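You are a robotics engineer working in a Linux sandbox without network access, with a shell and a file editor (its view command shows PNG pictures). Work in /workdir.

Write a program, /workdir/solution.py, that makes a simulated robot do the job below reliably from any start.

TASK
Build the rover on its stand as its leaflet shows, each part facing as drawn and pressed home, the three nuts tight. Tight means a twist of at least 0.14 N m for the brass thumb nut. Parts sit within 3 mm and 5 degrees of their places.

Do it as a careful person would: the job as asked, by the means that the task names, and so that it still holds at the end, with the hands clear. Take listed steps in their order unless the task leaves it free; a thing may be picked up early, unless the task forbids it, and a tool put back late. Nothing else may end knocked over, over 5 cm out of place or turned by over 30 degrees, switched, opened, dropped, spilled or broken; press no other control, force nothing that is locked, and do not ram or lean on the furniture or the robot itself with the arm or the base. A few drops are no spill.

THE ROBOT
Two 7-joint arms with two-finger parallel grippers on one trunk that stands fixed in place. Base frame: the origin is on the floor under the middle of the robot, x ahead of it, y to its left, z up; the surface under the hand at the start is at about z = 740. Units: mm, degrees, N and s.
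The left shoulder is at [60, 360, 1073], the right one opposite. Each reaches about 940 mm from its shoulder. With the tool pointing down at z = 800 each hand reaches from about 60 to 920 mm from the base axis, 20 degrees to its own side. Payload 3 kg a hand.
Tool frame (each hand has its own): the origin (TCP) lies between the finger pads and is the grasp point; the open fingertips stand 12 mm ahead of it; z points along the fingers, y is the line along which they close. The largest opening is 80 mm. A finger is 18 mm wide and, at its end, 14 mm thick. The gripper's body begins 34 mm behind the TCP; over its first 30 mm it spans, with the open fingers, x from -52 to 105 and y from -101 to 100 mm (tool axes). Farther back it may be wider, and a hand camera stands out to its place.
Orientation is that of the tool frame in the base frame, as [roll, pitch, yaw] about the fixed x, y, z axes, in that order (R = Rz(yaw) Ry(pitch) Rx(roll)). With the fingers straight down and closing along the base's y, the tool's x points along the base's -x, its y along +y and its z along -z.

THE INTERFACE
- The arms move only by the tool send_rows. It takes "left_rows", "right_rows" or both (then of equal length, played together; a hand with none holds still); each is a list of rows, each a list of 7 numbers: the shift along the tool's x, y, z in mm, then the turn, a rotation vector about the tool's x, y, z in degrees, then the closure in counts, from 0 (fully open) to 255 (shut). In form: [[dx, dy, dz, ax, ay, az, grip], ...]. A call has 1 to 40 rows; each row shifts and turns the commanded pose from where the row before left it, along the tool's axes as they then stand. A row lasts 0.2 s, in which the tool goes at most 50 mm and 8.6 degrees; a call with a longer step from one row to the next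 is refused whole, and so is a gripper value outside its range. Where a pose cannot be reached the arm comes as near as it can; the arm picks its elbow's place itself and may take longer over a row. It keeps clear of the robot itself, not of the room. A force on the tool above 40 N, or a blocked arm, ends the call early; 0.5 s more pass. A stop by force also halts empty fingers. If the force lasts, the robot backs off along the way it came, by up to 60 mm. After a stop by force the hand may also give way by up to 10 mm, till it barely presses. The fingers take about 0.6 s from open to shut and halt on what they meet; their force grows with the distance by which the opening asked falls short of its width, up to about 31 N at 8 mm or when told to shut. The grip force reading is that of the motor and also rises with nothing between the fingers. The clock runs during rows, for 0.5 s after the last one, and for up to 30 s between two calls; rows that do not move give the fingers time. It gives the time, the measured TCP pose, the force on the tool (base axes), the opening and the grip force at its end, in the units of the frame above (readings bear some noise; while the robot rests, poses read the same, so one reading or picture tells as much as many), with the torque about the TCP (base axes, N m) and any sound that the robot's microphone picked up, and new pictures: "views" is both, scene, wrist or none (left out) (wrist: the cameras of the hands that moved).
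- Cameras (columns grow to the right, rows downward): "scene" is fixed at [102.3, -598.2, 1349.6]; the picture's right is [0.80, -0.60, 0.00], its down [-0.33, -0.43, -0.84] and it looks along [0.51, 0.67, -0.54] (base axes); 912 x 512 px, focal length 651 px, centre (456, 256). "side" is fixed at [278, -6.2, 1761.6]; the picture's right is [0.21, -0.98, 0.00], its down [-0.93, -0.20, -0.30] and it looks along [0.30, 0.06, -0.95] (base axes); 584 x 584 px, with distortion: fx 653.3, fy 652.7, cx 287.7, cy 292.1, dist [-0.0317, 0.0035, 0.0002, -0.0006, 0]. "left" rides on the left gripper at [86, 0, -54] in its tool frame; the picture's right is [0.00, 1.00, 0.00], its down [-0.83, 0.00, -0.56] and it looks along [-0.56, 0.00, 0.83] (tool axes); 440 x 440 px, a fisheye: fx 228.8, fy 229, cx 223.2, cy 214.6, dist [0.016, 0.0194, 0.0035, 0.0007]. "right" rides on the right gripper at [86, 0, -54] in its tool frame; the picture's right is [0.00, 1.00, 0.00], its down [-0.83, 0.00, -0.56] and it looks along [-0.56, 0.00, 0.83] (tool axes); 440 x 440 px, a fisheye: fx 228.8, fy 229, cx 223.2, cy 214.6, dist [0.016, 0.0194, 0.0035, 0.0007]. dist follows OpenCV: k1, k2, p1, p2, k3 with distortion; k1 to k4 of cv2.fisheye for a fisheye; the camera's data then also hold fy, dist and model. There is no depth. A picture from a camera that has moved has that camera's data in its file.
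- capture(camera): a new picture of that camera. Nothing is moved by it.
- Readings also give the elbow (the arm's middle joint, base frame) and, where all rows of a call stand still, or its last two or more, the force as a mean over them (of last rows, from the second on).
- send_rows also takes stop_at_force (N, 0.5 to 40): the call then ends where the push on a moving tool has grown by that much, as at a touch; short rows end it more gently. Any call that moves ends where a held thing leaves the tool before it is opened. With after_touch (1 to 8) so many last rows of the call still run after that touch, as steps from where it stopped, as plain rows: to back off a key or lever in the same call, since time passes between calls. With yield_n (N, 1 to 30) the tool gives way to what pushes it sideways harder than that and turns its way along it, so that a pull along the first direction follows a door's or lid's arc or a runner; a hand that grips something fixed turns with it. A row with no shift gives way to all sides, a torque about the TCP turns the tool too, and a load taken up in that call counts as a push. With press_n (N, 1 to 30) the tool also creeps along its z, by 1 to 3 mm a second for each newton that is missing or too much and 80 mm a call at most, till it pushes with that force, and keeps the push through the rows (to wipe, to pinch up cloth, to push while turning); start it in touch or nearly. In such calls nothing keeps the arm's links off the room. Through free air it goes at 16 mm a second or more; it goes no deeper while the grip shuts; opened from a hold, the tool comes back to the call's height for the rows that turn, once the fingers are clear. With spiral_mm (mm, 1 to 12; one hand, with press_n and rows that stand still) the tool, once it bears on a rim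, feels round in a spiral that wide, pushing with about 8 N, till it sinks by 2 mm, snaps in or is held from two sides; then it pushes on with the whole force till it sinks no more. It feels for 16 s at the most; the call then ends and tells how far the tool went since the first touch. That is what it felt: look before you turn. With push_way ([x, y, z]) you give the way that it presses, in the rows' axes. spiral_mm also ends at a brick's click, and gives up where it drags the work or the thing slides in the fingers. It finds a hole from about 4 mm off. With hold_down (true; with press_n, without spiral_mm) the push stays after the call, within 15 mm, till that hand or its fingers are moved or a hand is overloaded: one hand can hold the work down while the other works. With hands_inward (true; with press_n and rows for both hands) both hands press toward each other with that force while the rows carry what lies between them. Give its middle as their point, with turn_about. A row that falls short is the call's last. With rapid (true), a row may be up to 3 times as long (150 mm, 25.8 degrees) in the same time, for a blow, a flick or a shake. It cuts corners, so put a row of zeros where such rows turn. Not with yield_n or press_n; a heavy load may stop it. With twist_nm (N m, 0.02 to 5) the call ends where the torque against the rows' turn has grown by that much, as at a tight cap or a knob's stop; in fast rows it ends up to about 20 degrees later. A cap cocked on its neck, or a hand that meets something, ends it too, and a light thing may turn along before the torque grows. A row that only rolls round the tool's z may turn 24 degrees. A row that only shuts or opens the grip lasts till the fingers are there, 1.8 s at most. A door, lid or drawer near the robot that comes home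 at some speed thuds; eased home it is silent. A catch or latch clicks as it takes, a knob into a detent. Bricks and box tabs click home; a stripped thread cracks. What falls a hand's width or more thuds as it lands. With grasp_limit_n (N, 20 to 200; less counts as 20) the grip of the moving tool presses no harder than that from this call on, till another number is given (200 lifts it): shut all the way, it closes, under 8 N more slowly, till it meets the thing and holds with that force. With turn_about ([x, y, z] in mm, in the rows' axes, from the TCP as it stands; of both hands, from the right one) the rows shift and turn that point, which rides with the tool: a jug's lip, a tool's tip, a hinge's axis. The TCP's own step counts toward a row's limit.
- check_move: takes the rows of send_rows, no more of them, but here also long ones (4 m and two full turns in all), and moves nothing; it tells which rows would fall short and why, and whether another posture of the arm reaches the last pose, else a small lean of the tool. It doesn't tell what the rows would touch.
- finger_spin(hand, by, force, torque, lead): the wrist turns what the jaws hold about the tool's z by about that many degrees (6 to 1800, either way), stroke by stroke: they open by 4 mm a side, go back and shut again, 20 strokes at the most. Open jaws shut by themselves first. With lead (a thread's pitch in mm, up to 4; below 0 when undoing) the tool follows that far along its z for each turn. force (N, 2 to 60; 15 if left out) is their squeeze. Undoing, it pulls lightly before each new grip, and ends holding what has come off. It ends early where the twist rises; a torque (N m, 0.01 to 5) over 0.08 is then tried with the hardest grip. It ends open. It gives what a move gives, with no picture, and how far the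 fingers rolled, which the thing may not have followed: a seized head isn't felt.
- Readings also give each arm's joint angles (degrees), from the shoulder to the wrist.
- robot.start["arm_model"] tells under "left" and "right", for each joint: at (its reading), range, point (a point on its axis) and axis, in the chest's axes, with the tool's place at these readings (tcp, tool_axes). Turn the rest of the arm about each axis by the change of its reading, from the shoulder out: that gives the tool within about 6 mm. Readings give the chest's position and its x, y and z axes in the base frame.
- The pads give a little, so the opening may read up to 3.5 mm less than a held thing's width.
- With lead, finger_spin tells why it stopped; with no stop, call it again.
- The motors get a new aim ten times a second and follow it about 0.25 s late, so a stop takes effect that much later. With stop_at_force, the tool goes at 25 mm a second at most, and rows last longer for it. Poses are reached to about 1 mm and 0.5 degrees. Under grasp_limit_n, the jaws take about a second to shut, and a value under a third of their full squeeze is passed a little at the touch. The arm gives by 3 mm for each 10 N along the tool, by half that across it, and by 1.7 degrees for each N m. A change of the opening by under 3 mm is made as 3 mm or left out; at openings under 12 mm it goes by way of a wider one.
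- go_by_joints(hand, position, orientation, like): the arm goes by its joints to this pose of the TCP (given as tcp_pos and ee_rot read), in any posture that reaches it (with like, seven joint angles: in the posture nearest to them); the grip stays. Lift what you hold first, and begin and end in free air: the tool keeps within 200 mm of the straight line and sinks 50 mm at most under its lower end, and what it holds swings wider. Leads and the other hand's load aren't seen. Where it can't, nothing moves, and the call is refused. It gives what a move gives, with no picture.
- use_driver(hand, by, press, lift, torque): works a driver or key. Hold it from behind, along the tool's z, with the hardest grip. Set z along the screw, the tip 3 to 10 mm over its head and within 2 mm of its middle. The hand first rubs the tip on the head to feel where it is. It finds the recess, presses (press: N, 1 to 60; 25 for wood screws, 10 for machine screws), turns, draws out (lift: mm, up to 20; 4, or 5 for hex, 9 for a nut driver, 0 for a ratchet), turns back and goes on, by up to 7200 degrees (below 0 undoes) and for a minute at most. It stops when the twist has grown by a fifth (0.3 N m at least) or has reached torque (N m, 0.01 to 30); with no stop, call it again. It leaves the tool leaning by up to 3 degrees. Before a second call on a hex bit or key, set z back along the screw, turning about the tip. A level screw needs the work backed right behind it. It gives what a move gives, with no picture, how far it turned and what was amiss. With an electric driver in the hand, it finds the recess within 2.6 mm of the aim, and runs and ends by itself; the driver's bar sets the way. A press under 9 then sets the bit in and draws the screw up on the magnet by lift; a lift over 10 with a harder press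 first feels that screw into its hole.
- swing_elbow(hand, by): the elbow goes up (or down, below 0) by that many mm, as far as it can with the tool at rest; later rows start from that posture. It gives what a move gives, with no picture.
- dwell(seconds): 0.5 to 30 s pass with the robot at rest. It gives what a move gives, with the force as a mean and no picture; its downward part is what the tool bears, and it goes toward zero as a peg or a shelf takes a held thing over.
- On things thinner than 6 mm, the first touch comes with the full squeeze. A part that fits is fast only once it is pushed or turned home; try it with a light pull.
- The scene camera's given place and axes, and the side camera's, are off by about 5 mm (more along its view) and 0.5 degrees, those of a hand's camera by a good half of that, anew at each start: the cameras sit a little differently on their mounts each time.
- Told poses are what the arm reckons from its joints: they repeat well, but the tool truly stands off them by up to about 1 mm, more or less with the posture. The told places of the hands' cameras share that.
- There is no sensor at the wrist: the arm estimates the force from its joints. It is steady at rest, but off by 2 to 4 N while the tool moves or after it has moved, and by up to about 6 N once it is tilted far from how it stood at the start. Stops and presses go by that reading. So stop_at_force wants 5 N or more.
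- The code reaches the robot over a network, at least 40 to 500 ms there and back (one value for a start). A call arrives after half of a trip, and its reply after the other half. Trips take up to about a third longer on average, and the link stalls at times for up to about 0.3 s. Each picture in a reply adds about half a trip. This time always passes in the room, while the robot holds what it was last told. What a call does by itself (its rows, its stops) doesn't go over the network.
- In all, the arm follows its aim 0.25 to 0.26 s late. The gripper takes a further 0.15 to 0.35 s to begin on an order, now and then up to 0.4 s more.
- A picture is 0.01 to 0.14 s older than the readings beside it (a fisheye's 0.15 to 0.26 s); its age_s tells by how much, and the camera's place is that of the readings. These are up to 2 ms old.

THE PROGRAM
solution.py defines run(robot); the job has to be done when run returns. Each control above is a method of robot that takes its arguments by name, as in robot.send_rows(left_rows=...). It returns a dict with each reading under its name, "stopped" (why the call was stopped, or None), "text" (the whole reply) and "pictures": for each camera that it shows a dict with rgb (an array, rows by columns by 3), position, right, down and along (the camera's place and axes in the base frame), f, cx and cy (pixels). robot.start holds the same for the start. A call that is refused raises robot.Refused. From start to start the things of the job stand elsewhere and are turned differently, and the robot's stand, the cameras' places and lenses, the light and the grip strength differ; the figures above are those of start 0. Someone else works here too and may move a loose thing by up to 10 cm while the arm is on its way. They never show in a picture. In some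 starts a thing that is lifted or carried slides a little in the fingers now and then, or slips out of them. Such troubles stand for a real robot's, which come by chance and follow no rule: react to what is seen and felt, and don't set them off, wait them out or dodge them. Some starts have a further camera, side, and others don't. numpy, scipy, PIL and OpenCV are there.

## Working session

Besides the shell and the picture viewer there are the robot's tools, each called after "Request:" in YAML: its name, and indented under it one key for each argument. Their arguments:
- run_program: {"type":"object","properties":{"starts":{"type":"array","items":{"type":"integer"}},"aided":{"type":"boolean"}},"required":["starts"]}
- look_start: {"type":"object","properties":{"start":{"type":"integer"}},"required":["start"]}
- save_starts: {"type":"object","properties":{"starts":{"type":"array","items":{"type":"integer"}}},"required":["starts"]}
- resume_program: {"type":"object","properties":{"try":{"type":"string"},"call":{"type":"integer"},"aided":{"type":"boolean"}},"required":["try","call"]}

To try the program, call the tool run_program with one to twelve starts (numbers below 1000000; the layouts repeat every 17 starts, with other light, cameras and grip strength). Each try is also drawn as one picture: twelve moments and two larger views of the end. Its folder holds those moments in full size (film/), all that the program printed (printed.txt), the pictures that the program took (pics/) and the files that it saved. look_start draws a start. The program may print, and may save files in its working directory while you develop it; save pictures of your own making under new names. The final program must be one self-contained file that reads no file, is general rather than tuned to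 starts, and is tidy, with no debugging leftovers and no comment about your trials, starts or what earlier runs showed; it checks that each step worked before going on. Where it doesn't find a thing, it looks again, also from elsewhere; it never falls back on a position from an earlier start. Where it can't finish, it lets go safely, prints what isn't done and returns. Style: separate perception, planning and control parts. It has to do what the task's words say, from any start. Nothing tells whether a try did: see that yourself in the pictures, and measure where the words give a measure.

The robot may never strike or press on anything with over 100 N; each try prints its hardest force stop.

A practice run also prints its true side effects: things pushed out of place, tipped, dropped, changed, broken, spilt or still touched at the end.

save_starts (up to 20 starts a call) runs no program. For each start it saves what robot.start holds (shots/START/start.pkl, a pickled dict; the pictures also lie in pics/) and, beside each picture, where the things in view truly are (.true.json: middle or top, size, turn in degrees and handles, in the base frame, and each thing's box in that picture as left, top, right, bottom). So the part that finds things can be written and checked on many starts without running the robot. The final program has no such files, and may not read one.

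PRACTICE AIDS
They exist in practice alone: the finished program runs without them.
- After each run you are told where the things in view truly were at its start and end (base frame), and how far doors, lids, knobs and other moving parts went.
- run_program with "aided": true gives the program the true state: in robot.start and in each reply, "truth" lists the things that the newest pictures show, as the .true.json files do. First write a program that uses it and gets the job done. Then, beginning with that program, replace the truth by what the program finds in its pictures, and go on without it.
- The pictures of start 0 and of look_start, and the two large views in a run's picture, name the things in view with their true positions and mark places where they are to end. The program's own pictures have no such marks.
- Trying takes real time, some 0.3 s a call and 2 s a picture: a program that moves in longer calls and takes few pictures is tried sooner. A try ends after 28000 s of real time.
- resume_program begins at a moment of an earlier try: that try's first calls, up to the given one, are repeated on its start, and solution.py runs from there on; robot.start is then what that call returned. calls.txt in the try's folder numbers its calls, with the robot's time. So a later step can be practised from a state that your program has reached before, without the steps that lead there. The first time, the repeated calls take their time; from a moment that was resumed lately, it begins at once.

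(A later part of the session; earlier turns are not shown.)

```bash
cd /workdir && cat src/c_render.py src/d_fit.py
```

```text
# ----------------------------------------------------------------------------
# Perception: pictures, drawing of shapes, fitting of drawn shapes to pictures
# ----------------------------------------------------------------------------


FAR = 1e4
SHARPNESS = 0.8


class Lens:
    """The fisheye of a hand camera, with two by two rays for each pixel."""

    def __init__(self, data):
        self.focal = np.array([data["f"], data.get("fy", data["f"])], float)
        self.centre = np.array([data["cx"], data["cy"]], float)
        self.dist = np.asarray(data["dist"], float)
        self.rows, self.cols = data["rgb"].shape[:2]
        row, col = np.mgrid[:2 * self.rows, :2 * self.cols]
        fine = (np.dstack([col, row]) + np.random.default_rng(0).random(col.shape + (2,))) / 2 - 0.5
        row, col = np.mgrid[:self.rows, :self.cols]
        self.rays = {1: self.ray(np.dstack([col, row])).astype(np.float32), 2: self.ray(fine).astype(np.float32)}

    def pixel(self, points):
        radial = np.hypot(points[..., 0], points[..., 1]) + 1e-9
        angle = np.arctan2(radial, points[..., 2])
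        return points[..., :2] * (self._bend(angle) / radial)[..., None] * self.focal + self.centre

    def ray(self, pixels):
        flat = (np.asarray(pixels, float) - self.centre) / self.focal
        bent = np.hypot(flat[..., 0], flat[..., 1]) + 1e-9
        angles = np.linspace(0, 1.6, 3200)
        angle = np.interp(bent, self._bend(angles), angles)
        return np.concatenate([flat * (np.sin(angle) / bent)[..., None], np.cos(angle)[..., None]], -1)

    def _bend(self, angle):
        square, k = angle * angle, self.dist
        return angle * (1 + square * (k[0] + square * (k[1] + square * (k[2] + square * k[3]))))


class Drawing:
    """Solids cast into a window (left, top, right, bottom) of a picture.

    scene lists (shape, pose in the camera's frame).  For each ray, face holds the number of the face that it meets
    (0 for none) and depth how far away that is."""

    CORNERS = np.array([c for c in itertools.product((-1, 0, 1), repeat=3)], float)

    def __init__(self, lens, scene, window, fineness):
        self.window, self.fineness = window, fineness
        left, top, right, bottom = (fineness * edge for edge in window)
        self.rays = lens.rays[fineness][top:bottom, left:right]
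        self.face = np.zeros(self.rays.shape[:2], np.int32)
        self.depth = np.full(self.rays.shape[:2], FAR, np.float32)
        self.solids = [(owner, solid, pose @ solid.pose) for owner, (shape, pose) in enumerate(scene) for solid in shape]
        for number, (_, solid, pose) in enumerate(self.solids):
            outline = (lens.pixel(carry(pose, self.CORNERS * solid.half)) + 0.5) * fineness - (left, top)
            slack = 2 + 0.04 * np.ptp(outline, axis=0).max()
            (x0, y0), (x1, y1) = np.maximum(outline.min(0) - slack, 0).astype(int), (outline.max(0) + slack).astype(int)
            area = np.s_[y0:max(y1, 0), x0:max(x1, 0)]
            if self.depth[area].size:
                depth, side = self._cast(solid, pose, self.rays[area])
                nearer = depth < self.depth[area]
                self.depth[area][nearer] = depth[nearer]
                self.face[area][nearer] = side[nearer] + (1 + 3 * number)
        self.owner = np.array([-1] + [owner for owner, _, _ in self.solids for _ in range(3)])
        self.material = np.array([0] + [solid.material for _, solid, _ in self.solids for _ in range(3)])

    @staticmethod
    def _cast(solid, pose, rays):
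        start = (-pose[:3, 3] @ pose[:3, :3] / solid.half).astype(np.float32)
        way = np.tensordot((pose[:3, :3] / solid.half).T.astype(np.float32), rays, (1, 2))
        with np.errstate(all="ignore"):
            pace = 1 / way
            middle, spread = -start[:, None, None] * pace, np.abs(pace)
            enter, leave = middle - spread, middle + spread
            if solid.round:
                square = way[0] * way[0] + way[1] * way[1]
                nearest = -(start[0] * way[0] + start[1] * way[1]) / square
                chord = np.sqrt(nearest * nearest - (start[0] ** 2 + start[1] ** 2 - 1) / square)
                wall, side, out = nearest - chord, 0, nearest + chord
            else:
                wall, side, out = np.maximum(enter[0], enter[1]), enter[1] > enter[0], np.minimum(leave[0], leave[1])
            depth = np.maximum(wall, enter[2])
            met = (depth < np.minimum(out, leave[2])) & (depth > 0)
            return np.where(met, depth, np.float32(FAR)), np.where(enter[2] > wall, 2, side)

    def per_pixel(self, values):
        """A value for each ray, averaged over each pixel."""
        size = self.window[2] - self.window[0], self.window[3] - self.window[1]
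        return cv2.resize(values.astype(np.float32, copy=False), size, interpolation=cv2.INTER_AREA)

    def per_face(self, values):
        """A value for each pixel, summed over each face."""
        spread = cv2.resize(values, self.face.shape[::-1], interpolation=cv2.INTER_NEAREST)
        return np.bincount(self.face.ravel(), spread.ravel(), len(self.owner)) / self.fineness ** 2

    def foremost(self, reach):
        """For each pixel, the face and the point nearest to the camera within reach: an edge moves with these."""
        fine, size = self.fineness, 2 * reach * self.fineness + 1
        order = np.round(np.minimum(self.depth, 2000) * 4).astype(np.float64) * 4096 + self.face
        order = cv2.erode(order, np.ones((size, size), np.uint8))[::fine, ::fine]
        return (order % 4096).astype(int), self.rays[::fine, ::fine] * (order // 4096 / 4)[..., None]

    def lighting(self, up):
        """How bright each face should be: the light comes from above."""
        light = [1.0]
        for _, solid, pose in self.solids:
            rise = -np.sign(pose[:3, 3] @ pose[:3, :3]) * (up @ pose[:3, :3])
            if solid.round:
                rise[0] = 0.8 * math.sqrt(max(0.0, 1 - rise[2] ** 2))
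            light.extend(0.62 + 0.38 * np.maximum(rise, -0.3))
        return np.array(light)


def blur(image, sigma):
    return cv2.GaussianBlur(image, (0, 0), sigma, borderType=cv2.BORDER_REPLICATE)


def window_around(lens, scene, margin):
    corners = np.vstack([carry(pose @ solid.pose, Drawing.CORNERS * solid.half) for shape, pose in scene for solid in shape])
    pixels = lens.pixel(corners)
    left, top = np.maximum(pixels.min(0) - margin, 0).astype(int)
    right, bottom = np.minimum(pixels.max(0) + margin, (lens.cols, lens.rows)).astype(int)
    return (left, top, right, bottom) if right - left > 8 and bottom - top > 8 else None


class Comparison:
    """A drawing, coloured to match its window of a picture, and what is left over."""

    def __init__(self, view, drawing, softness, free_colours=True):
        left, top, right, bottom = drawing.window
        seen, usable = view.image[top:bottom, left:right], view.usable[top:bottom, left:right]
        sigma = math.hypot(SHARPNESS, softness)
        seen = blur(seen, softness) if softness else seen
        empty = blur(drawing.per_pixel(drawing.face == 0), sigma)
        vague = blur(drawing.per_pixel((drawing.material == VAGUE)[drawing.face]), sigma)
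        backdrop = self._backdrop(seen, empty, usable, 2.0 + 3 * softness)
        tint, light = view.tints, drawing.lighting(view.up)
        shade = np.ones(len(light))
        self.weight = usable * np.clip(1 - 6 * vague, 0, 1)
        trust = self.weight * (1 - empty)
        for round_ in range(4 if free_colours else 1):
            if round_:
                tint, shade = self._recolour(drawing, seen - drawn, trust, sigma, tint, shade, light)
            colours = (tint[drawing.material] * (shade * light)[:, None]).astype(np.float32)
            colours[0] = 0
            drawn = blur(drawing.per_pixel(colours[drawing.face]), sigma) + empty[..., None] * backdrop
        level = blur(self.weight * drawn.mean(2), 4 + 3 * softness) + 1e-3
        gain = (blur(self.weight * seen.mean(2), 4 + 3 * softness) + 1e-3) / level
        self.tint, self.seen, self.backdrop, self.empty = tint, seen, backdrop, empty
        self.drawn = drawn * gain[..., None] if free_colours else drawn
        self.scale = 1 / (0.25 * view.bench.mean() + blur(seen.mean(2), 2.5))
        self.error = self._emphasise(seen - self.drawn)

    def _emphasise(self, difference):
        """Shadows and highlights change the brightness, so differences of hue count for more."""
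        return (difference - 0.55 * difference.mean(2, keepdims=True)) * self.scale[..., None]

    @staticmethod
    def _backdrop(seen, empty, usable, sigma):
        clear = (np.clip(empty * 12 - 11, 0, 1) * usable).astype(np.float32)
        total, weight = 1e-7 * seen, 1e-7
        for share, size in ((1, sigma), (0.003, 3 * sigma)):
            total = total + share * blur(seen * clear[..., None], size)
            weight = weight + share * blur(clear, size)[..., None]
        return total / weight

    @staticmethod
    def _recolour(drawing, rest, trust, sigma, tint, shade, light):
        rest = blur(rest * trust[..., None], sigma)
        area = drawing.per_face(blur(trust, sigma))
        sums = np.stack([drawing.per_face(np.ascontiguousarray(rest[..., c])) for c in range(3)], 1)
        base = tint[drawing.material] * light[:, None]
        change = ((sums * base).sum(1) / (base * base).sum(1) - 4 * (shade - 1)) / (area + 4)
        change = np.clip(shade + change, 0.3, 2.5) - shade
        sums -= (change * area)[:, None] * base
        shade = shade + change
        bright = shade * light
        extent = np.bincount(drawing.material, area * bright * bright, len(tint)) + 4
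        tint = tint + np.stack([np.bincount(drawing.material, sums[:, c] * bright, len(tint)) / extent for c in range(3)], 1)
        return np.maximum(tint, 3), shade

    def equations(self, lens, points, moving, motion):
        """Normal equations for a motion (points x 3 x freedoms, in the camera's frame) of the pixels that move."""
        slopes = [self._emphasise(cv2.Scharr(self.drawn, cv2.CV_32F, dx, 1 - dx) / 32)[moving] for dx in (1, 0)]
        points, error = points[moving].astype(float), self.error[moving]
        here = lens.pixel(points)
        flow = np.stack([(lens.pixel(points + 0.01 * axis) - here) / 0.01 for axis in np.eye(3)], -1)
        slope = -np.stack(slopes, -1) @ flow @ motion
        size = (error * error).sum(1)
        edges = (slopes[0] ** 2 + slopes[1] ** 2).sum(1)
        weight = self.weight[moving] / (1 + size / (0.04 ** 2 + 0.5 * edges))
        weighted = (slope * weight[:, None, None]).reshape(-1, motion.shape[-1])
        return weighted.T @ slope.reshape(weighted.shape), weighted.T @ error.ravel()


def rigid_motion(points, frame):
    """How points move for a shift (mm) and a turn (degrees) in the axes of a frame."""
    arms = points - frame[:3, 3]
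    axes = frame[:3, :3].T
    return np.stack([np.broadcast_to(a, arms.shape) for a in axes] + [np.cross(np.radians(a), arms) for a in axes], -1)


class Camera:
    """A hand camera, with what has been learned about its mount and about the colour of the bench in it."""

    def __init__(self, data):
        self.lens = Lens(data)
        self.mount = np.zeros(6)
        self.bench = None

    def bench_colour(self, image):
        pixels = image[:280:3, 30:-30:3].reshape(-1, 3)
        pixels = pixels[pixels[:, 1] > 35]
        hues = np.log((pixels[:, ::2] + 1) / (pixels[:, 1:2] + 1))
        if self.bench is None:
            near = (hues[:, 0] < -0.06) & (hues[:, 0] > -0.5) & (hues[:, 1] < 0.0) & (hues[:, 1] > -0.35)
            self.bench = np.median(pixels[near], 0) if near.any() else np.array([100.0, 125.0, 108.0])
        hue = np.log(self.bench[::2] / self.bench[1])
        for _ in range(3):
            near = np.linalg.norm(hues - hue, axis=1) < 0.07
            if near.sum() < 300:
                return self.bench
            hue = np.median(hues[near], 0)
        return np.exp([hue[0], 0, hue[1]]) * np.percentile(pixels[near, 1], 60)


class View:
    """A picture of a hand camera, with the hand that took it."""

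    def __init__(self, camera, data, tool, width):
        self.camera, self.lens, self.tool, self.width = camera, camera.lens, tool.copy(), width
        self.image = data["rgb"].astype(np.float32)
        self.told = shift(*data["position"])
        self.told[:3, :3] = Rotation.from_matrix(np.array([data["right"], data["down"], data["along"]]).T).as_matrix()
        self.up = self.told[2, :3]
        self.bench = camera.bench_colour(self.image)
        self.tints = np.array(list(COLOURS.values())) * self.bench
        rays = self.lens.rays[1]
        in_tool = rays @ (tool[:3, :3].T @ self.told[:3, :3]).T.astype(np.float32)
        under_palm = (in_tool[..., 0] < 0) & (in_tool[..., 2] < -0.4 * in_tool[..., 0])
        self.usable = ((rays[..., 2] > 0.53) & ~under_palm).astype(np.float32)

    @property
    def pose(self):
        return self.told @ nudge(self.camera.mount)

    @property
    def fingers(self):
        return finger_shape(self.width), self.tool

    def pixel(self, points):
        return self.lens.pixel(carry(inverse(self.pose), points))

    def sees(self, point):
        col, row = np.round(self.pixel(point)).astype(int)
        return 8 <= col < self.lens.cols - 8 and 8 <= row < self.lens.rows - 8 and self.usable[row, col] > 0

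    def on_level(self, pixels, height):
        """Where the rays of some pixels meet a level plane."""
        pose = self.pose
        rays = self.lens.ray(pixels) @ pose[:3, :3].T
        return pose[:3, 3] + rays * ((height - pose[2, 3]) / np.minimum(rays[..., 2:], -1e-3))

    def in_camera(self, scene):
        back = inverse(self.pose)
        return [(shape, back @ pose) for shape, pose in scene]


class Body:
    """A shape whose pose is to be fitted.  spread tells how far it may be off, in the axes of frame."""

    def __init__(self, shape, pose, spread, frame=None):
        self.shape, self.pose, self.spread = shape, pose, np.maximum(spread, 1e-3)
        self.frame = pose if frame is None else frame
        self.in_frame = inverse(self.frame) @ pose
        self.step = np.zeros(6)


def body_equations(view, comparison, points, moving, frame):
    """Normal equations for a body and for the camera.  The body's size in the picture tells little of its distance."""
    seen = points[moving]
    receding = np.broadcast_to(seen.mean(0) * 2 / math.sqrt(len(seen)), seen.shape)[..., None]
    motion = np.dstack([rigid_motion(seen, frame), -rigid_motion(seen, np.eye(4)), receding])
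    square, push = (term / 0.2 ** 2 for term in comparison.equations(view.lens, points, moving, motion))
    share = square[:12, 12] / (square[12, 12] + 1)
    return square[:12, :12] - np.outer(share, square[12, :12]), push[:12] - share * push[12]


def refine(views, bodies, others=(), levels=(2, 1, 0.5, 0, 0), focus=None, mounts=False):
    """Move the bodies, and with mounts the cameras, till their drawings match the views."""
    cameras = list({id(view.camera): view.camera for view in views}.values()) if mounts else []
    spread = [body.spread for body in bodies] + [(3, 3, 3, 0.4, 0.4, 0.4)] * len(cameras)
    spread = np.concatenate(spread + [(0.25, 0.25, 0.25, 0.08, 0.08, 0.08) if len(views) > 1 else (1e-3,) * 6] * len(views))
    state = np.concatenate([body.step for body in bodies] + [camera.mount for camera in cameras] + [np.zeros(6 * len(views))])
    blocks = state.reshape(-1, 6)
    for softness in levels:
        normal, pull = np.diag(spread ** -2.0), -state / spread ** 2
        for number, view in enumerate(views, len(bodies) + len(cameras)):
            back = inverse(view.pose @ nudge(blocks[number]))
            scene = [(shape, back @ pose) for shape, pose in [(body.shape, body.pose) for body in bodies] + [view.fingers, *others]]
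            window = window_around(view.lens, view.in_camera(focus) if focus else scene[:len(bodies)], 8 + 3 * int(softness))
            if window is None:
                continue
            drawing = Drawing(view.lens, scene, window, 1 if softness >= 1 else 2)
            comparison = Comparison(view, drawing, softness)
            face, points = drawing.foremost(2 + int(1.5 * softness))
            for index, body in enumerate(bodies):
                moving = (drawing.owner[face] == index) & (comparison.weight > 0)
                if moving.sum() < 20:
                    continue
                frame = back @ body.frame @ shift(*body.step[:3])
                square, push = body_equations(view, comparison, points, moving, frame)
                spreading = np.zeros((12, len(state)))
                spreading[:6, 6 * index:6 * index + 6] = spreading[6:, 6 * number:6 * number + 6] = np.eye(6)
                if mounts:
                    first = 6 * (len(bodies) + cameras.index(view.camera))
                    spreading[6:, first:first + 6] = np.eye(6)
                normal += spreading.T @ square @ spreading
                pull += spreading.T @ push
        state += np.linalg.solve(normal, pull) * 1.35
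        for body, step in zip(bodies, blocks):
            body.step, body.pose = step.copy(), body.frame @ nudge(step) @ body.in_frame
        for camera, mount in zip(cameras, blocks[len(bodies):]):
            camera.mount = mount.copy()
    return bodies[0].pose


def merged(scene):
    """Several shapes at their poses as one shape."""
    return [Solid(MATERIALS[solid.material], pose @ solid.pose, solid.half, solid.round) for shape, pose in scene for solid in shape]
```

```bash
cd /workdir && cat src/e_find.py src/e_work.py
```

```text
# ----------------------------------------------------------------------------
# Perception: finding things by their colours
# ----------------------------------------------------------------------------

HUES = ("yellow", "orange", "red", "purple", "blue", "teal", "board", "green", "white")
CLASSES = HUES + ("black",)
LIKENESS = dict(brass="yellow", plate="white", tab="white", finger="white", steel="white", hole="black")
CLASS_OF = np.array([[LIKENESS.get(material, material) == name for name in CLASSES] for material in MATERIALS], np.float32)
CLASS_OF[MATERIALS.index("steel"), -2:] = 0.65, 0.15
KEY_COLOURS = {"chassis": "blue", "battery": "green", "bumper": "orange", "sleeve": "white", "yellow motor": "yellow",
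               "blue motor": "blue", "deck": "board", "nut": "yellow", "sensor": "teal", "wheel": "black",
               "cradled wheel": "black", "radio": "purple", "driver": "red"}


def ramp(values, low, high):
    return np.clip((values - low) / (high - low), 0, 1)


def chroma(colours):
    return (colours - colours.mean(-1, keepdims=True)) / (colours.sum(-1, keepdims=True) + 0.05)


def colour_classes(view):
    """For each pixel, how much it belongs to each of CLASSES.  The bench, lit or in shadow, belongs to none."""
    relative = blur(view.image, 0.5) / view.bench.astype(np.float32)
    hue, bright = chroma(relative), relative.mean(2)
    hues = chroma(np.array([COLOURS[name] for name in HUES], np.float32))
    reach, along = (hues * hues).sum(1), hue @ hues.T
    share = np.clip(along / reach, 0, 1.3)
    miss = (hue * hue).sum(2, keepdims=True) - 2 * share * along + share * share * reach
    miss += 0.0006 * (share < 0.3)
    nearness = np.exp((miss.min(2, keepdims=True) - miss) / 0.0006)
    classes = nearness / nearness.sum(2, keepdims=True) * ramp(share, 0.25, 0.7)
    bare = (classes.sum(2) < 0.1) * (bright > 0.3) * view.usable
    small = [cv2.resize(layer, None, fx=0.25, fy=0.25, interpolation=cv2.INTER_AREA) for layer in (bare * bright, bare)]
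    total, weight = (blur(layer, 2.5) + 0.02 * blur(layer, 10) + 1e-5 for layer in small)
    bright = bright / cv2.resize(total / weight, bright.shape[::-1])
    classes[..., :-1] *= ramp(bright, 0.1, 0.25)[..., None]
    uncoloured = 1 - classes[..., :-1].sum(2)
    black = uncoloured * ramp(bright, 0.62, 0.38)
    classes[..., -1] = np.maximum(classes[..., -1] * ramp(bright, 0.38, 0.62), uncoloured * ramp(bright, 1.2, 1.5))
    return np.dstack([classes, black])


class Sight:
    """What a view shows clear of the hand, in colour classes."""

    def __init__(self, view):
        self.view, lens = view, view.lens
        self.classes = (255 * colour_classes(view)).astype(np.uint8)
        fingers = Drawing(lens, view.in_camera([view.fingers]), (0, 0, lens.cols, lens.rows), 1).face > 0
        self.clear = (view.usable > 0) & (cv2.dilate(fingers.astype(np.uint8), np.ones((11, 11), np.uint8)) == 0)
        self.clear[[0, -1]] = self.clear[:, [0, -1]] = False

    def sample(self, layer, points):
        """A layer of the picture at a grid of points in space, and where it counts."""
        pixels = self.view.pixel(points).astype(np.float32)
        return [cv2.remap(image.astype(np.float32), pixels, None, cv2.INTER_LINEAR) for image in (layer, self.clear)]

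    def worth(self, shape, pose):
        """How good a look this is at a thing."""
        middles = carry(pose, [solid.pose[:3, 3] + sign * solid.pose[:3, :3] @ solid.half for solid in shape for sign in (-1, 1)])
        cols, rows = np.clip(self.view.pixel(middles), 0, (self.view.lens.cols - 1, self.view.lens.rows - 1)).astype(int).T
        way = self.view.pose[:3, 3] - pose[:3, 3]
        return max(0.0, 2 * self.clear[rows, cols].mean() - 1) ** 2 * max(way[2], 0) / length(way) ** 2

    def match(self, shape, pose, slack=0.0, others=()):
        """How well a thing's colours match, from 0 to 1, at its best place within slack of a pose; and that place."""
        view = self.view
        scene = view.in_camera([(shape, pose)])
        play = round(slack * view.lens.focal[0] / length(scene[0][1][:3, 3]))
        window = window_around(view.lens, scene, 4)
        if window is None:
            return 0.0, pose
        left, top, right, bottom = window
        drawing = Drawing(view.lens, scene + view.in_camera(others), window, 1)
        own = drawing.owner[drawing.face] == 0
        clear = self.clear[top:bottom, left:right] & (own | (drawing.face == 0))
        drawn = blur(CLASS_OF[drawing.material[drawing.face]] * own[..., None], 0.7) * clear[..., None]
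        around = cv2.dilate(own.astype(np.float32), np.ones((7, 7), np.uint8)) * clear
        rows = np.clip(np.arange(top - play, bottom + play), 0, view.lens.rows - 1)
        cols = np.clip(np.arange(left - play, right + play), 0, view.lens.cols - 1)
        seen = self.classes[np.ix_(rows, cols)] * np.float32(1 / 255)
        extent = (drawn * drawn).sum((0, 1))
        score = np.zeros((2 * play + 1,) * 2)
        for c in np.flatnonzero(extent > 2):
            common = cv2.matchTemplate(seen[..., c].copy(), drawn[..., c].copy(), cv2.TM_CCORR)
            present = cv2.matchTemplate(seen[..., c] ** 2, around, cv2.TM_CCORR)
            score += 2 * common / (present + extent[c]) * extent[c] ** 0.7 / (extent[extent > 2] ** 0.7).sum()
        row, col = np.unravel_index(score.argmax(), score.shape)
        pixel = view.pixel(pose[:3, 3])
        return float(score.max()), placed(pose, view.on_level(pixel + (col - play, row - play), pose[2, 3]))


def grid(middle, reach, height, step):
    """Points on a level square; the first index counts along x."""
    along = np.arange(-reach, reach + step, step, dtype=float)
    x, y = np.meshgrid(middle[0] + along, middle[1] + along, indexing="ij")
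    return np.dstack([x, y, np.full(x.shape, float(height))])


def colour_spots(sights, name, points, size):
    """The places, strongest first, where the sights agree on a patch of a colour."""
    total, weight = 0.0, 0.05
    for sight in sights:
        values, clear = sight.sample(sight.classes[..., CLASSES.index(name)], points)
        total, weight = total + values * clear / 255, weight + clear
    sigma = size / (points[1, 0, 0] - points[0, 0, 0])
    strength = blur(total / weight, sigma) - blur(total / weight, 2 * sigma)
    peaks = (strength == cv2.dilate(strength, np.ones((2 * int(2 * sigma) + 1,) * 2, np.uint8))) & (strength > 0.02)
    return points[peaks][np.argsort(-strength[peaks])]


class Find:
    def __init__(self, kind, pose, score):
        self.kind, self.pose, self.score, self.relayed = kind, pose, score, False


def best_sights(sights, shape, pose, count):
    ranked = sorted(((sight.worth(shape, pose), n) for n, sight in enumerate(sights)), reverse=True)
    return [sights[n] for worth, n in ranked[:count] if worth > 0.35 * ranked[0][0] > 0]


def search(sights, kind, rests, middle, reach, count, allowed=lambda point: True):
    """Where things of a kind may lie, in one of some resting poses, within reach of a point; the best first."""
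    shape, key = SHAPES[kind], CLASSES.index(KEY_COLOURS[kind])
    keyed = [carry(solid.pose, Drawing.CORNERS * solid.half) for solid in shape if CLASS_OF[solid.material, key] == 1]
    anchor = np.average(np.mean(keyed, 1), 0, np.ptp(keyed, axis=1).prod(1))
    _, width, span = np.sort(np.ptp(np.vstack(keyed), axis=0))
    size = 0.3 * math.sqrt(width * span)
    points = grid(middle, reach, np.mean([carry(rest, anchor)[2] for rest in rests]), max(2.5, size / 4))
    spots = [spot for spot in colour_spots(sights, CLASSES[key], points, size) if allowed(spot)]
    guesses = []
    for spot in spots[:count * (12 if ROUND.get(kind) == 2 else 2) + 3]:
        trials = []
        for rest in rests:
            poses = [shift(*spot[:2]) @ turn(z=yaw) @ shift(*-carry(rest, anchor)[:2]) @ rest
                     for yaw in range(0, 1 if stands_on_end(kind, rest) else 360, 15)]
            looks = best_sights(sights, shape, poses[0], 3)
            matches = [[sight.match(shape, pose, 0.5 * (span - width + size) + 6) for sight in looks] for pose in poses]
            matches = [sorted(match, key=first)[len(match) // 3:] for match in matches if match]
            trials += [(np.mean([score for score, _ in match]), match[-1][1]) for match in matches]
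        rivals = []
        for score, pose in sorted(trials, key=first, reverse=True):
            distinct = all(apart(pose, other)[1] > 40 for _, other in rivals)
            if distinct and score > max([0.4] + [other - 0.12 for other, _ in rivals]) and allowed(pose[:3, 3]):
                rivals.append((score, pose))
        guesses += [rivals[:4]] if rivals else []
    finds = []
    for rivals in sorted(guesses, key=lambda rivals: -rivals[0][0]):
        if len(finds) < count + 2 and all(apart(rivals[0][1], find.pose)[0] > 0.5 * width + 5 for find in finds):
            finds.append(max((settled(sights, kind, pose) for _, pose in rivals), key=lambda find: find.score))
    return sorted((find for find in finds if allowed(find.pose[:3, 3])), key=lambda find: -find.score)


def settled(sights, kind, pose, others=()):
    """A thing that rests on something level, fitted to the best sights of it."""
    shape = SHAPES[kind]
    sights = best_sights(sights, shape, pose, 4)
    if not sights:
        return Find(kind, pose, 0.0)
    body = Body(shape, pose, (8, 8, 0, 0, 0, 15), shift(*pose[:3, 3]))
    refine([sight.view for sight in sights[:3]], [body], others, (2, 1, 1, 0.5, 0))
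    scores = sorted(sight.match(shape, body.pose, 1.0)[0] for sight in sights)
    return Find(kind, body.pose, np.mean(scores[len(scores) // 3:]))


class Bench:
    """What the sights show of the bench around the stand: how high its leaflets are, and its clutter may be."""

    REACH, STEP, LEAFLET_SLOPE = 520, 2, 2.3

    def __init__(self, sights, middle):
        self.middle = np.round(middle[:2])
        points = grid(self.middle, self.REACH, BENCH_TOP, self.STEP)
        low, high = (self._share(sights, points + height * UP, lambda classes: classes.sum(2) > 60)[1] for height in (7, 30))
        self.clutter = (low * np.where(high, 75, 25)).astype(np.float32)
        white, hull = self._share(sights, points, lambda classes: classes[..., CLASSES.index("white")] > 100)
        behind = points[..., 0] > middle[0] + 110
        paper = cv2.morphologyEx((behind & hull & (white > 0.6)).astype(np.uint8), cv2.MORPH_OPEN, np.ones((3, 25), np.uint8))
        paper = cv2.dilate(paper, np.ones((1, 9), np.uint8))
        foot = np.where(paper.any(0), paper.argmax(0), len(paper))
        foot = minimum_filter1d(maximum_filter1d(minimum_filter1d(foot, 41), 41), 3)
        run = (np.arange(len(paper))[:, None] - foot + 3) * self.STEP
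        self.leaflets = np.clip(self.LEAFLET_SLOPE * run, 0, 320).astype(np.float32)

    @staticmethod
    def _share(sights, points, test):
        """The share of the sights in which each point passes a test, and whether it does in nearly all of them."""
        total, weight = 0.0, 0.0
        for sight in sights:
            values, clear = sight.sample(test(sight.classes), points)
            total, weight = total + values * clear, weight + clear
        return total / (weight + 1e-3), total >= 0.85 * weight - 0.2

    def cell(self, point):
        return tuple(np.clip(np.round((point[:2] - self.middle + self.REACH) / self.STEP), 0, len(self.clutter) - 1).astype(int))

    def is_open(self, point):
        return self.leaflets[self.cell(point + (8, 0, 0))] == 0

    def account_for(self, kind, pose):
        """A thing that is known is no clutter."""
        outline = cv2.convexHull(np.array([self.cell(point)[::-1] for point in carry(pose, cloud(kind, 12))], np.int32))
        cv2.fillConvexPoly(self.clutter, outline, 0)
        cv2.polylines(self.clutter, [outline], True, 0, 32 // self.STEP)
# ----------------------------------------------------------------------------
# Perception: what is known of the workplace, and how pictures bring it up to date
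# ----------------------------------------------------------------------------


def resting_pose(kind):
    return shift(z=BENCH_TOP + CRADLE_HEIGHT * (kind == "wheel"))


def covers(kind, pose, point, margin):
    """Whether a point lies over a thing."""
    level = spun(pose, pose[:3, 3], -heading(pose[:3, 0]))
    outline = carry(level, cloud(kind, 12))[:, :2]
    point = carry(level @ inverse(pose), point)[:2]
    return bool((outline.min(0) - margin < point).all() and (point < outline.max(0) + margin).all())


def hub_outward(sights, pose):
    """A wheel's pose, turned round if its hub is seen on the other face."""
    vote = 0.0
    for sight in sights:
        eye = carry(inverse(pose), sight.view.pose[:3, 3])
        face = carry(pose @ shift(y=9.5 * np.sign(eye[1])) @ turn(x=90), grid((0, 0), 9, 0, 1.5))
        orange, clear = sight.sample(sight.classes[..., CLASSES.index("orange")], face)
        vote += np.sign(eye[1]) * (eye[1] / length(eye) ** 2) ** 2 * clear.min() * (min(orange.mean() / 255, 0.2) - 0.08)
    return pose @ turn(z=180) if vote > 0 else pose


def find_chassis(sight, middle):
    finds = search([sight], "chassis", [shift(z=BENCH_TOP + CHASSIS_HEIGHT)], middle, 400, 1)
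    log('chassis', [(round(f.score, 2), f.pose[:3, 3]) for f in finds])  #dev
    return finds[0].pose if finds and finds[0].score > 0.6 else None


class Workplace:
    """The rover as far as it is built, and the things around it."""

    BIG_TO_SMALL = "deck", "bumper", "yellow motor", "blue motor", "wheel", "battery", "sensor", "radio", "driver", "nut", "sleeve"
    LIKELY, SURE = 0.55, 0.66

    def __init__(self, sights, close_views, guess):
        """Fitting the chassis and its stand to views from several sides also tells how the cameras are mounted."""
        guess = settled(sights, "chassis", guess).pose
        bodies = [Body(SHAPES[kind], guess, (5, 5, 0.05, 0.02, 0.02, 3)) for kind in ("chassis", "stand")]
        refine(close_views, bodies, levels=(4, 3, 2, 2, 1, 1, 0.5, 0.5, 0, 0, 0), mounts=True)
        self.chassis, self.stand = (body.pose for body in bodies)
        self.bench = Bench(sights, self.stand[:3, 3])
        self.bench.account_for("stand", self.stand)
        self.fitted, self.loose, self.cradles, self.impostors = [], [], [], []

    def seat(self, step):
        return self.chassis @ step.seat

    def scene(self, without=None, fitted=None):
        """Kinds and poses of all known things."""
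        parts = [(step.kind, self.seat(step)) for step in (self.fitted if fitted is None else fitted)]
        return [("stand", self.stand), ("chassis", self.chassis)] + parts + self._unbuilt(without)

    def _unbuilt(self, without):
        return [("cradle", pose) for pose in self.cradles] + [(find.kind, find.pose) for find in self.loose if find is not without]

    def _shapes_near(self, pose, scene):
        return [(SHAPES[kind], other) for kind, other in scene if length(other[:3, 3] - pose[:3, 3]) < 170]

    def _rover(self):
        shape = merged([(SHAPES["chassis"], np.eye(4))] + [(SHAPES[step.kind], step.seat) for step in self.fitted])
        return Body(shape, self.chassis, (0.8, 0.8, 0.4, 0.05, 0.05, 0.6))

    def _note_rover(self, body):
        self.chassis = shift(*body.pose[:2, 3], self.chassis[2, 3]) @ turn(z=heading(body.pose[:3, 0]))

    def missing(self, kind):
        needed = sum(step.kind == kind and step not in self.fitted for step in STEPS)
        return needed - sum(find.kind == kind for find in self.loose)

    def take_stock(self, sights, middle, reach, width=350, kinds=BIG_TO_SMALL):
        """Search some sights for the parts whose places aren't known, up to width on either side of the stand."""
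        def allowed(point):
            x, y, _ = carry(inverse(self.stand), point)
            return (x > -260 and abs(y) < width and self.bench.is_open(point)
                    and not any(covers(name, pose, point, 5) for name, pose in known)
                    and all(name != kind or length((point - pose[:3, 3])[:2]) > 20 for name, pose in self.impostors))

        for kind in kinds:
            count = self.missing(kind)
            known = [("chassis", self.chassis)] + [(find.kind, find.pose) for find in self.loose]
            shape = "cradled wheel" if kind == "wheel" else kind
            finds = search(sights, shape, [resting_pose(kind)], middle, reach, count, allowed) if count > 0 else []
            log('stock', kind, [(round(float(f.score), 2), f.pose[:2, 3].round().tolist(), round(heading(f.pose[:3, 0]))) for f in finds]) if count > 0 else 0  #dev
            for find in finds:
                if find.score > max(self.LIKELY, finds[:count][-1].score - 0.05):
                    self._add(kind, find, sights)

    def _add(self, kind, find, sights):
        pose = hub_outward(sights, find.pose) if kind == "wheel" else find.pose
        self.loose.append(Find(kind, pose, find.score))
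        self.bench.account_for(find.kind, pose)
        if kind == "wheel":
            self.cradles = [other for other in self.cradles if apart(pose, other)[0] > 30] + [pose]

    def confirm(self, find, view, spread=6):
        """Fit a loose part to a close view.  Tells how well it matches there."""
        shape, sight = SHAPES[find.kind], Sight(view)
        others = self._shapes_near(find.pose, self.scene(find))
        guess = sight.match(shape, find.pose, spread, others)[1] if spread > 2 else find.pose
        spin = 0 if stands_on_end(find.kind, guess) else 2 * spread
        body = Body(shape, guess, (spread, spread, 0, 0, 0, spin), shift(*guess[:3, 3]))
        refine([view], [body], others, (2, 1, 1, 0.5, 0, 0))
        score = sight.match(shape, body.pose, 1.0, others)[0]
        log('confirm', find.kind, score, six(inverse(find.pose) @ body.pose)[[0, 1, 5]]); keep('confirm', view, [(shape, body.pose)] + others)  #dev
        if score > self.SURE:
            find.pose = hub_outward([sight], body.pose) if find.kind == "wheel" else body.pose
        return score > self.SURE

    def in_hand(self, view, kind, guess, play):
        """A held part's pose in the tool's frame, and how well it matches.  It may have slid along the pads by play.

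        Where the rover is near, its place is taken from the same view."""
        shape, frame = SHAPES[kind], view.tool @ shift(z=7)
        part = Body(shape, view.tool @ guess, (play / 2, 0.3, play, 0.4, 4 * play, 0.8), frame)
        near = length(frame[:2, 3] - self.chassis[:2, 3]) < 125 and frame[2, 3] > self.chassis[2, 3]
        others = self._shapes_near(frame, [("stand", self.stand)] + self._unbuilt(None) if near else self.scene())
        bodies = [part] + [self._rover()] * int(near)
        refine([view], bodies, others, (3, 2, 1, 1, 0.5, 0, 0))
        if near:
            log('  rover', bodies[1].step)  #dev
            self._note_rover(bodies[1])
        score = Sight(view).match(shape, part.pose, 0.5, others + [(body.shape, body.pose) for body in bodies[1:]])[0]
        log('in hand', kind, score, part.step); keep('hand', view, [(b.shape, b.pose) for b in bodies] + others)  #dev
        return inverse(view.tool) @ part.pose, score

    def off_seat(self, views, step):
        """How far a part is seen from its seat, as six numbers, and how well it matches there."""
        shape, rover = SHAPES[step.kind], self._rover()
        middle = self.seat(step) @ shift(*cloud(step.kind, 12).mean(0))
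        part = Body(shape, self.seat(step), (0.7, 0.7, 3, 1, 1, 0) if step.kind == "nut" else (1.5, 1.5, 1.5, 3, 3, 3), middle)
        others = self._shapes_near(middle, [("stand", self.stand)] + self._unbuilt(None))
        refine(views, [part, rover], others, (3, 2, 1, 1, 0.5, 0, 0))
        self._note_rover(rover)
        score = max(Sight(view).match(shape, part.pose, 0.5, [(rover.shape, rover.pose)])[0] for view in views)
        error = six(inverse(rover.pose @ step.seat) @ part.pose)
        log('seat', step.name, score, error, 'rover', rover.step); keep('seat', views[-1], [(shape, part.pose), (rover.shape, rover.pose)] + others)  #dev
        return error, score
```

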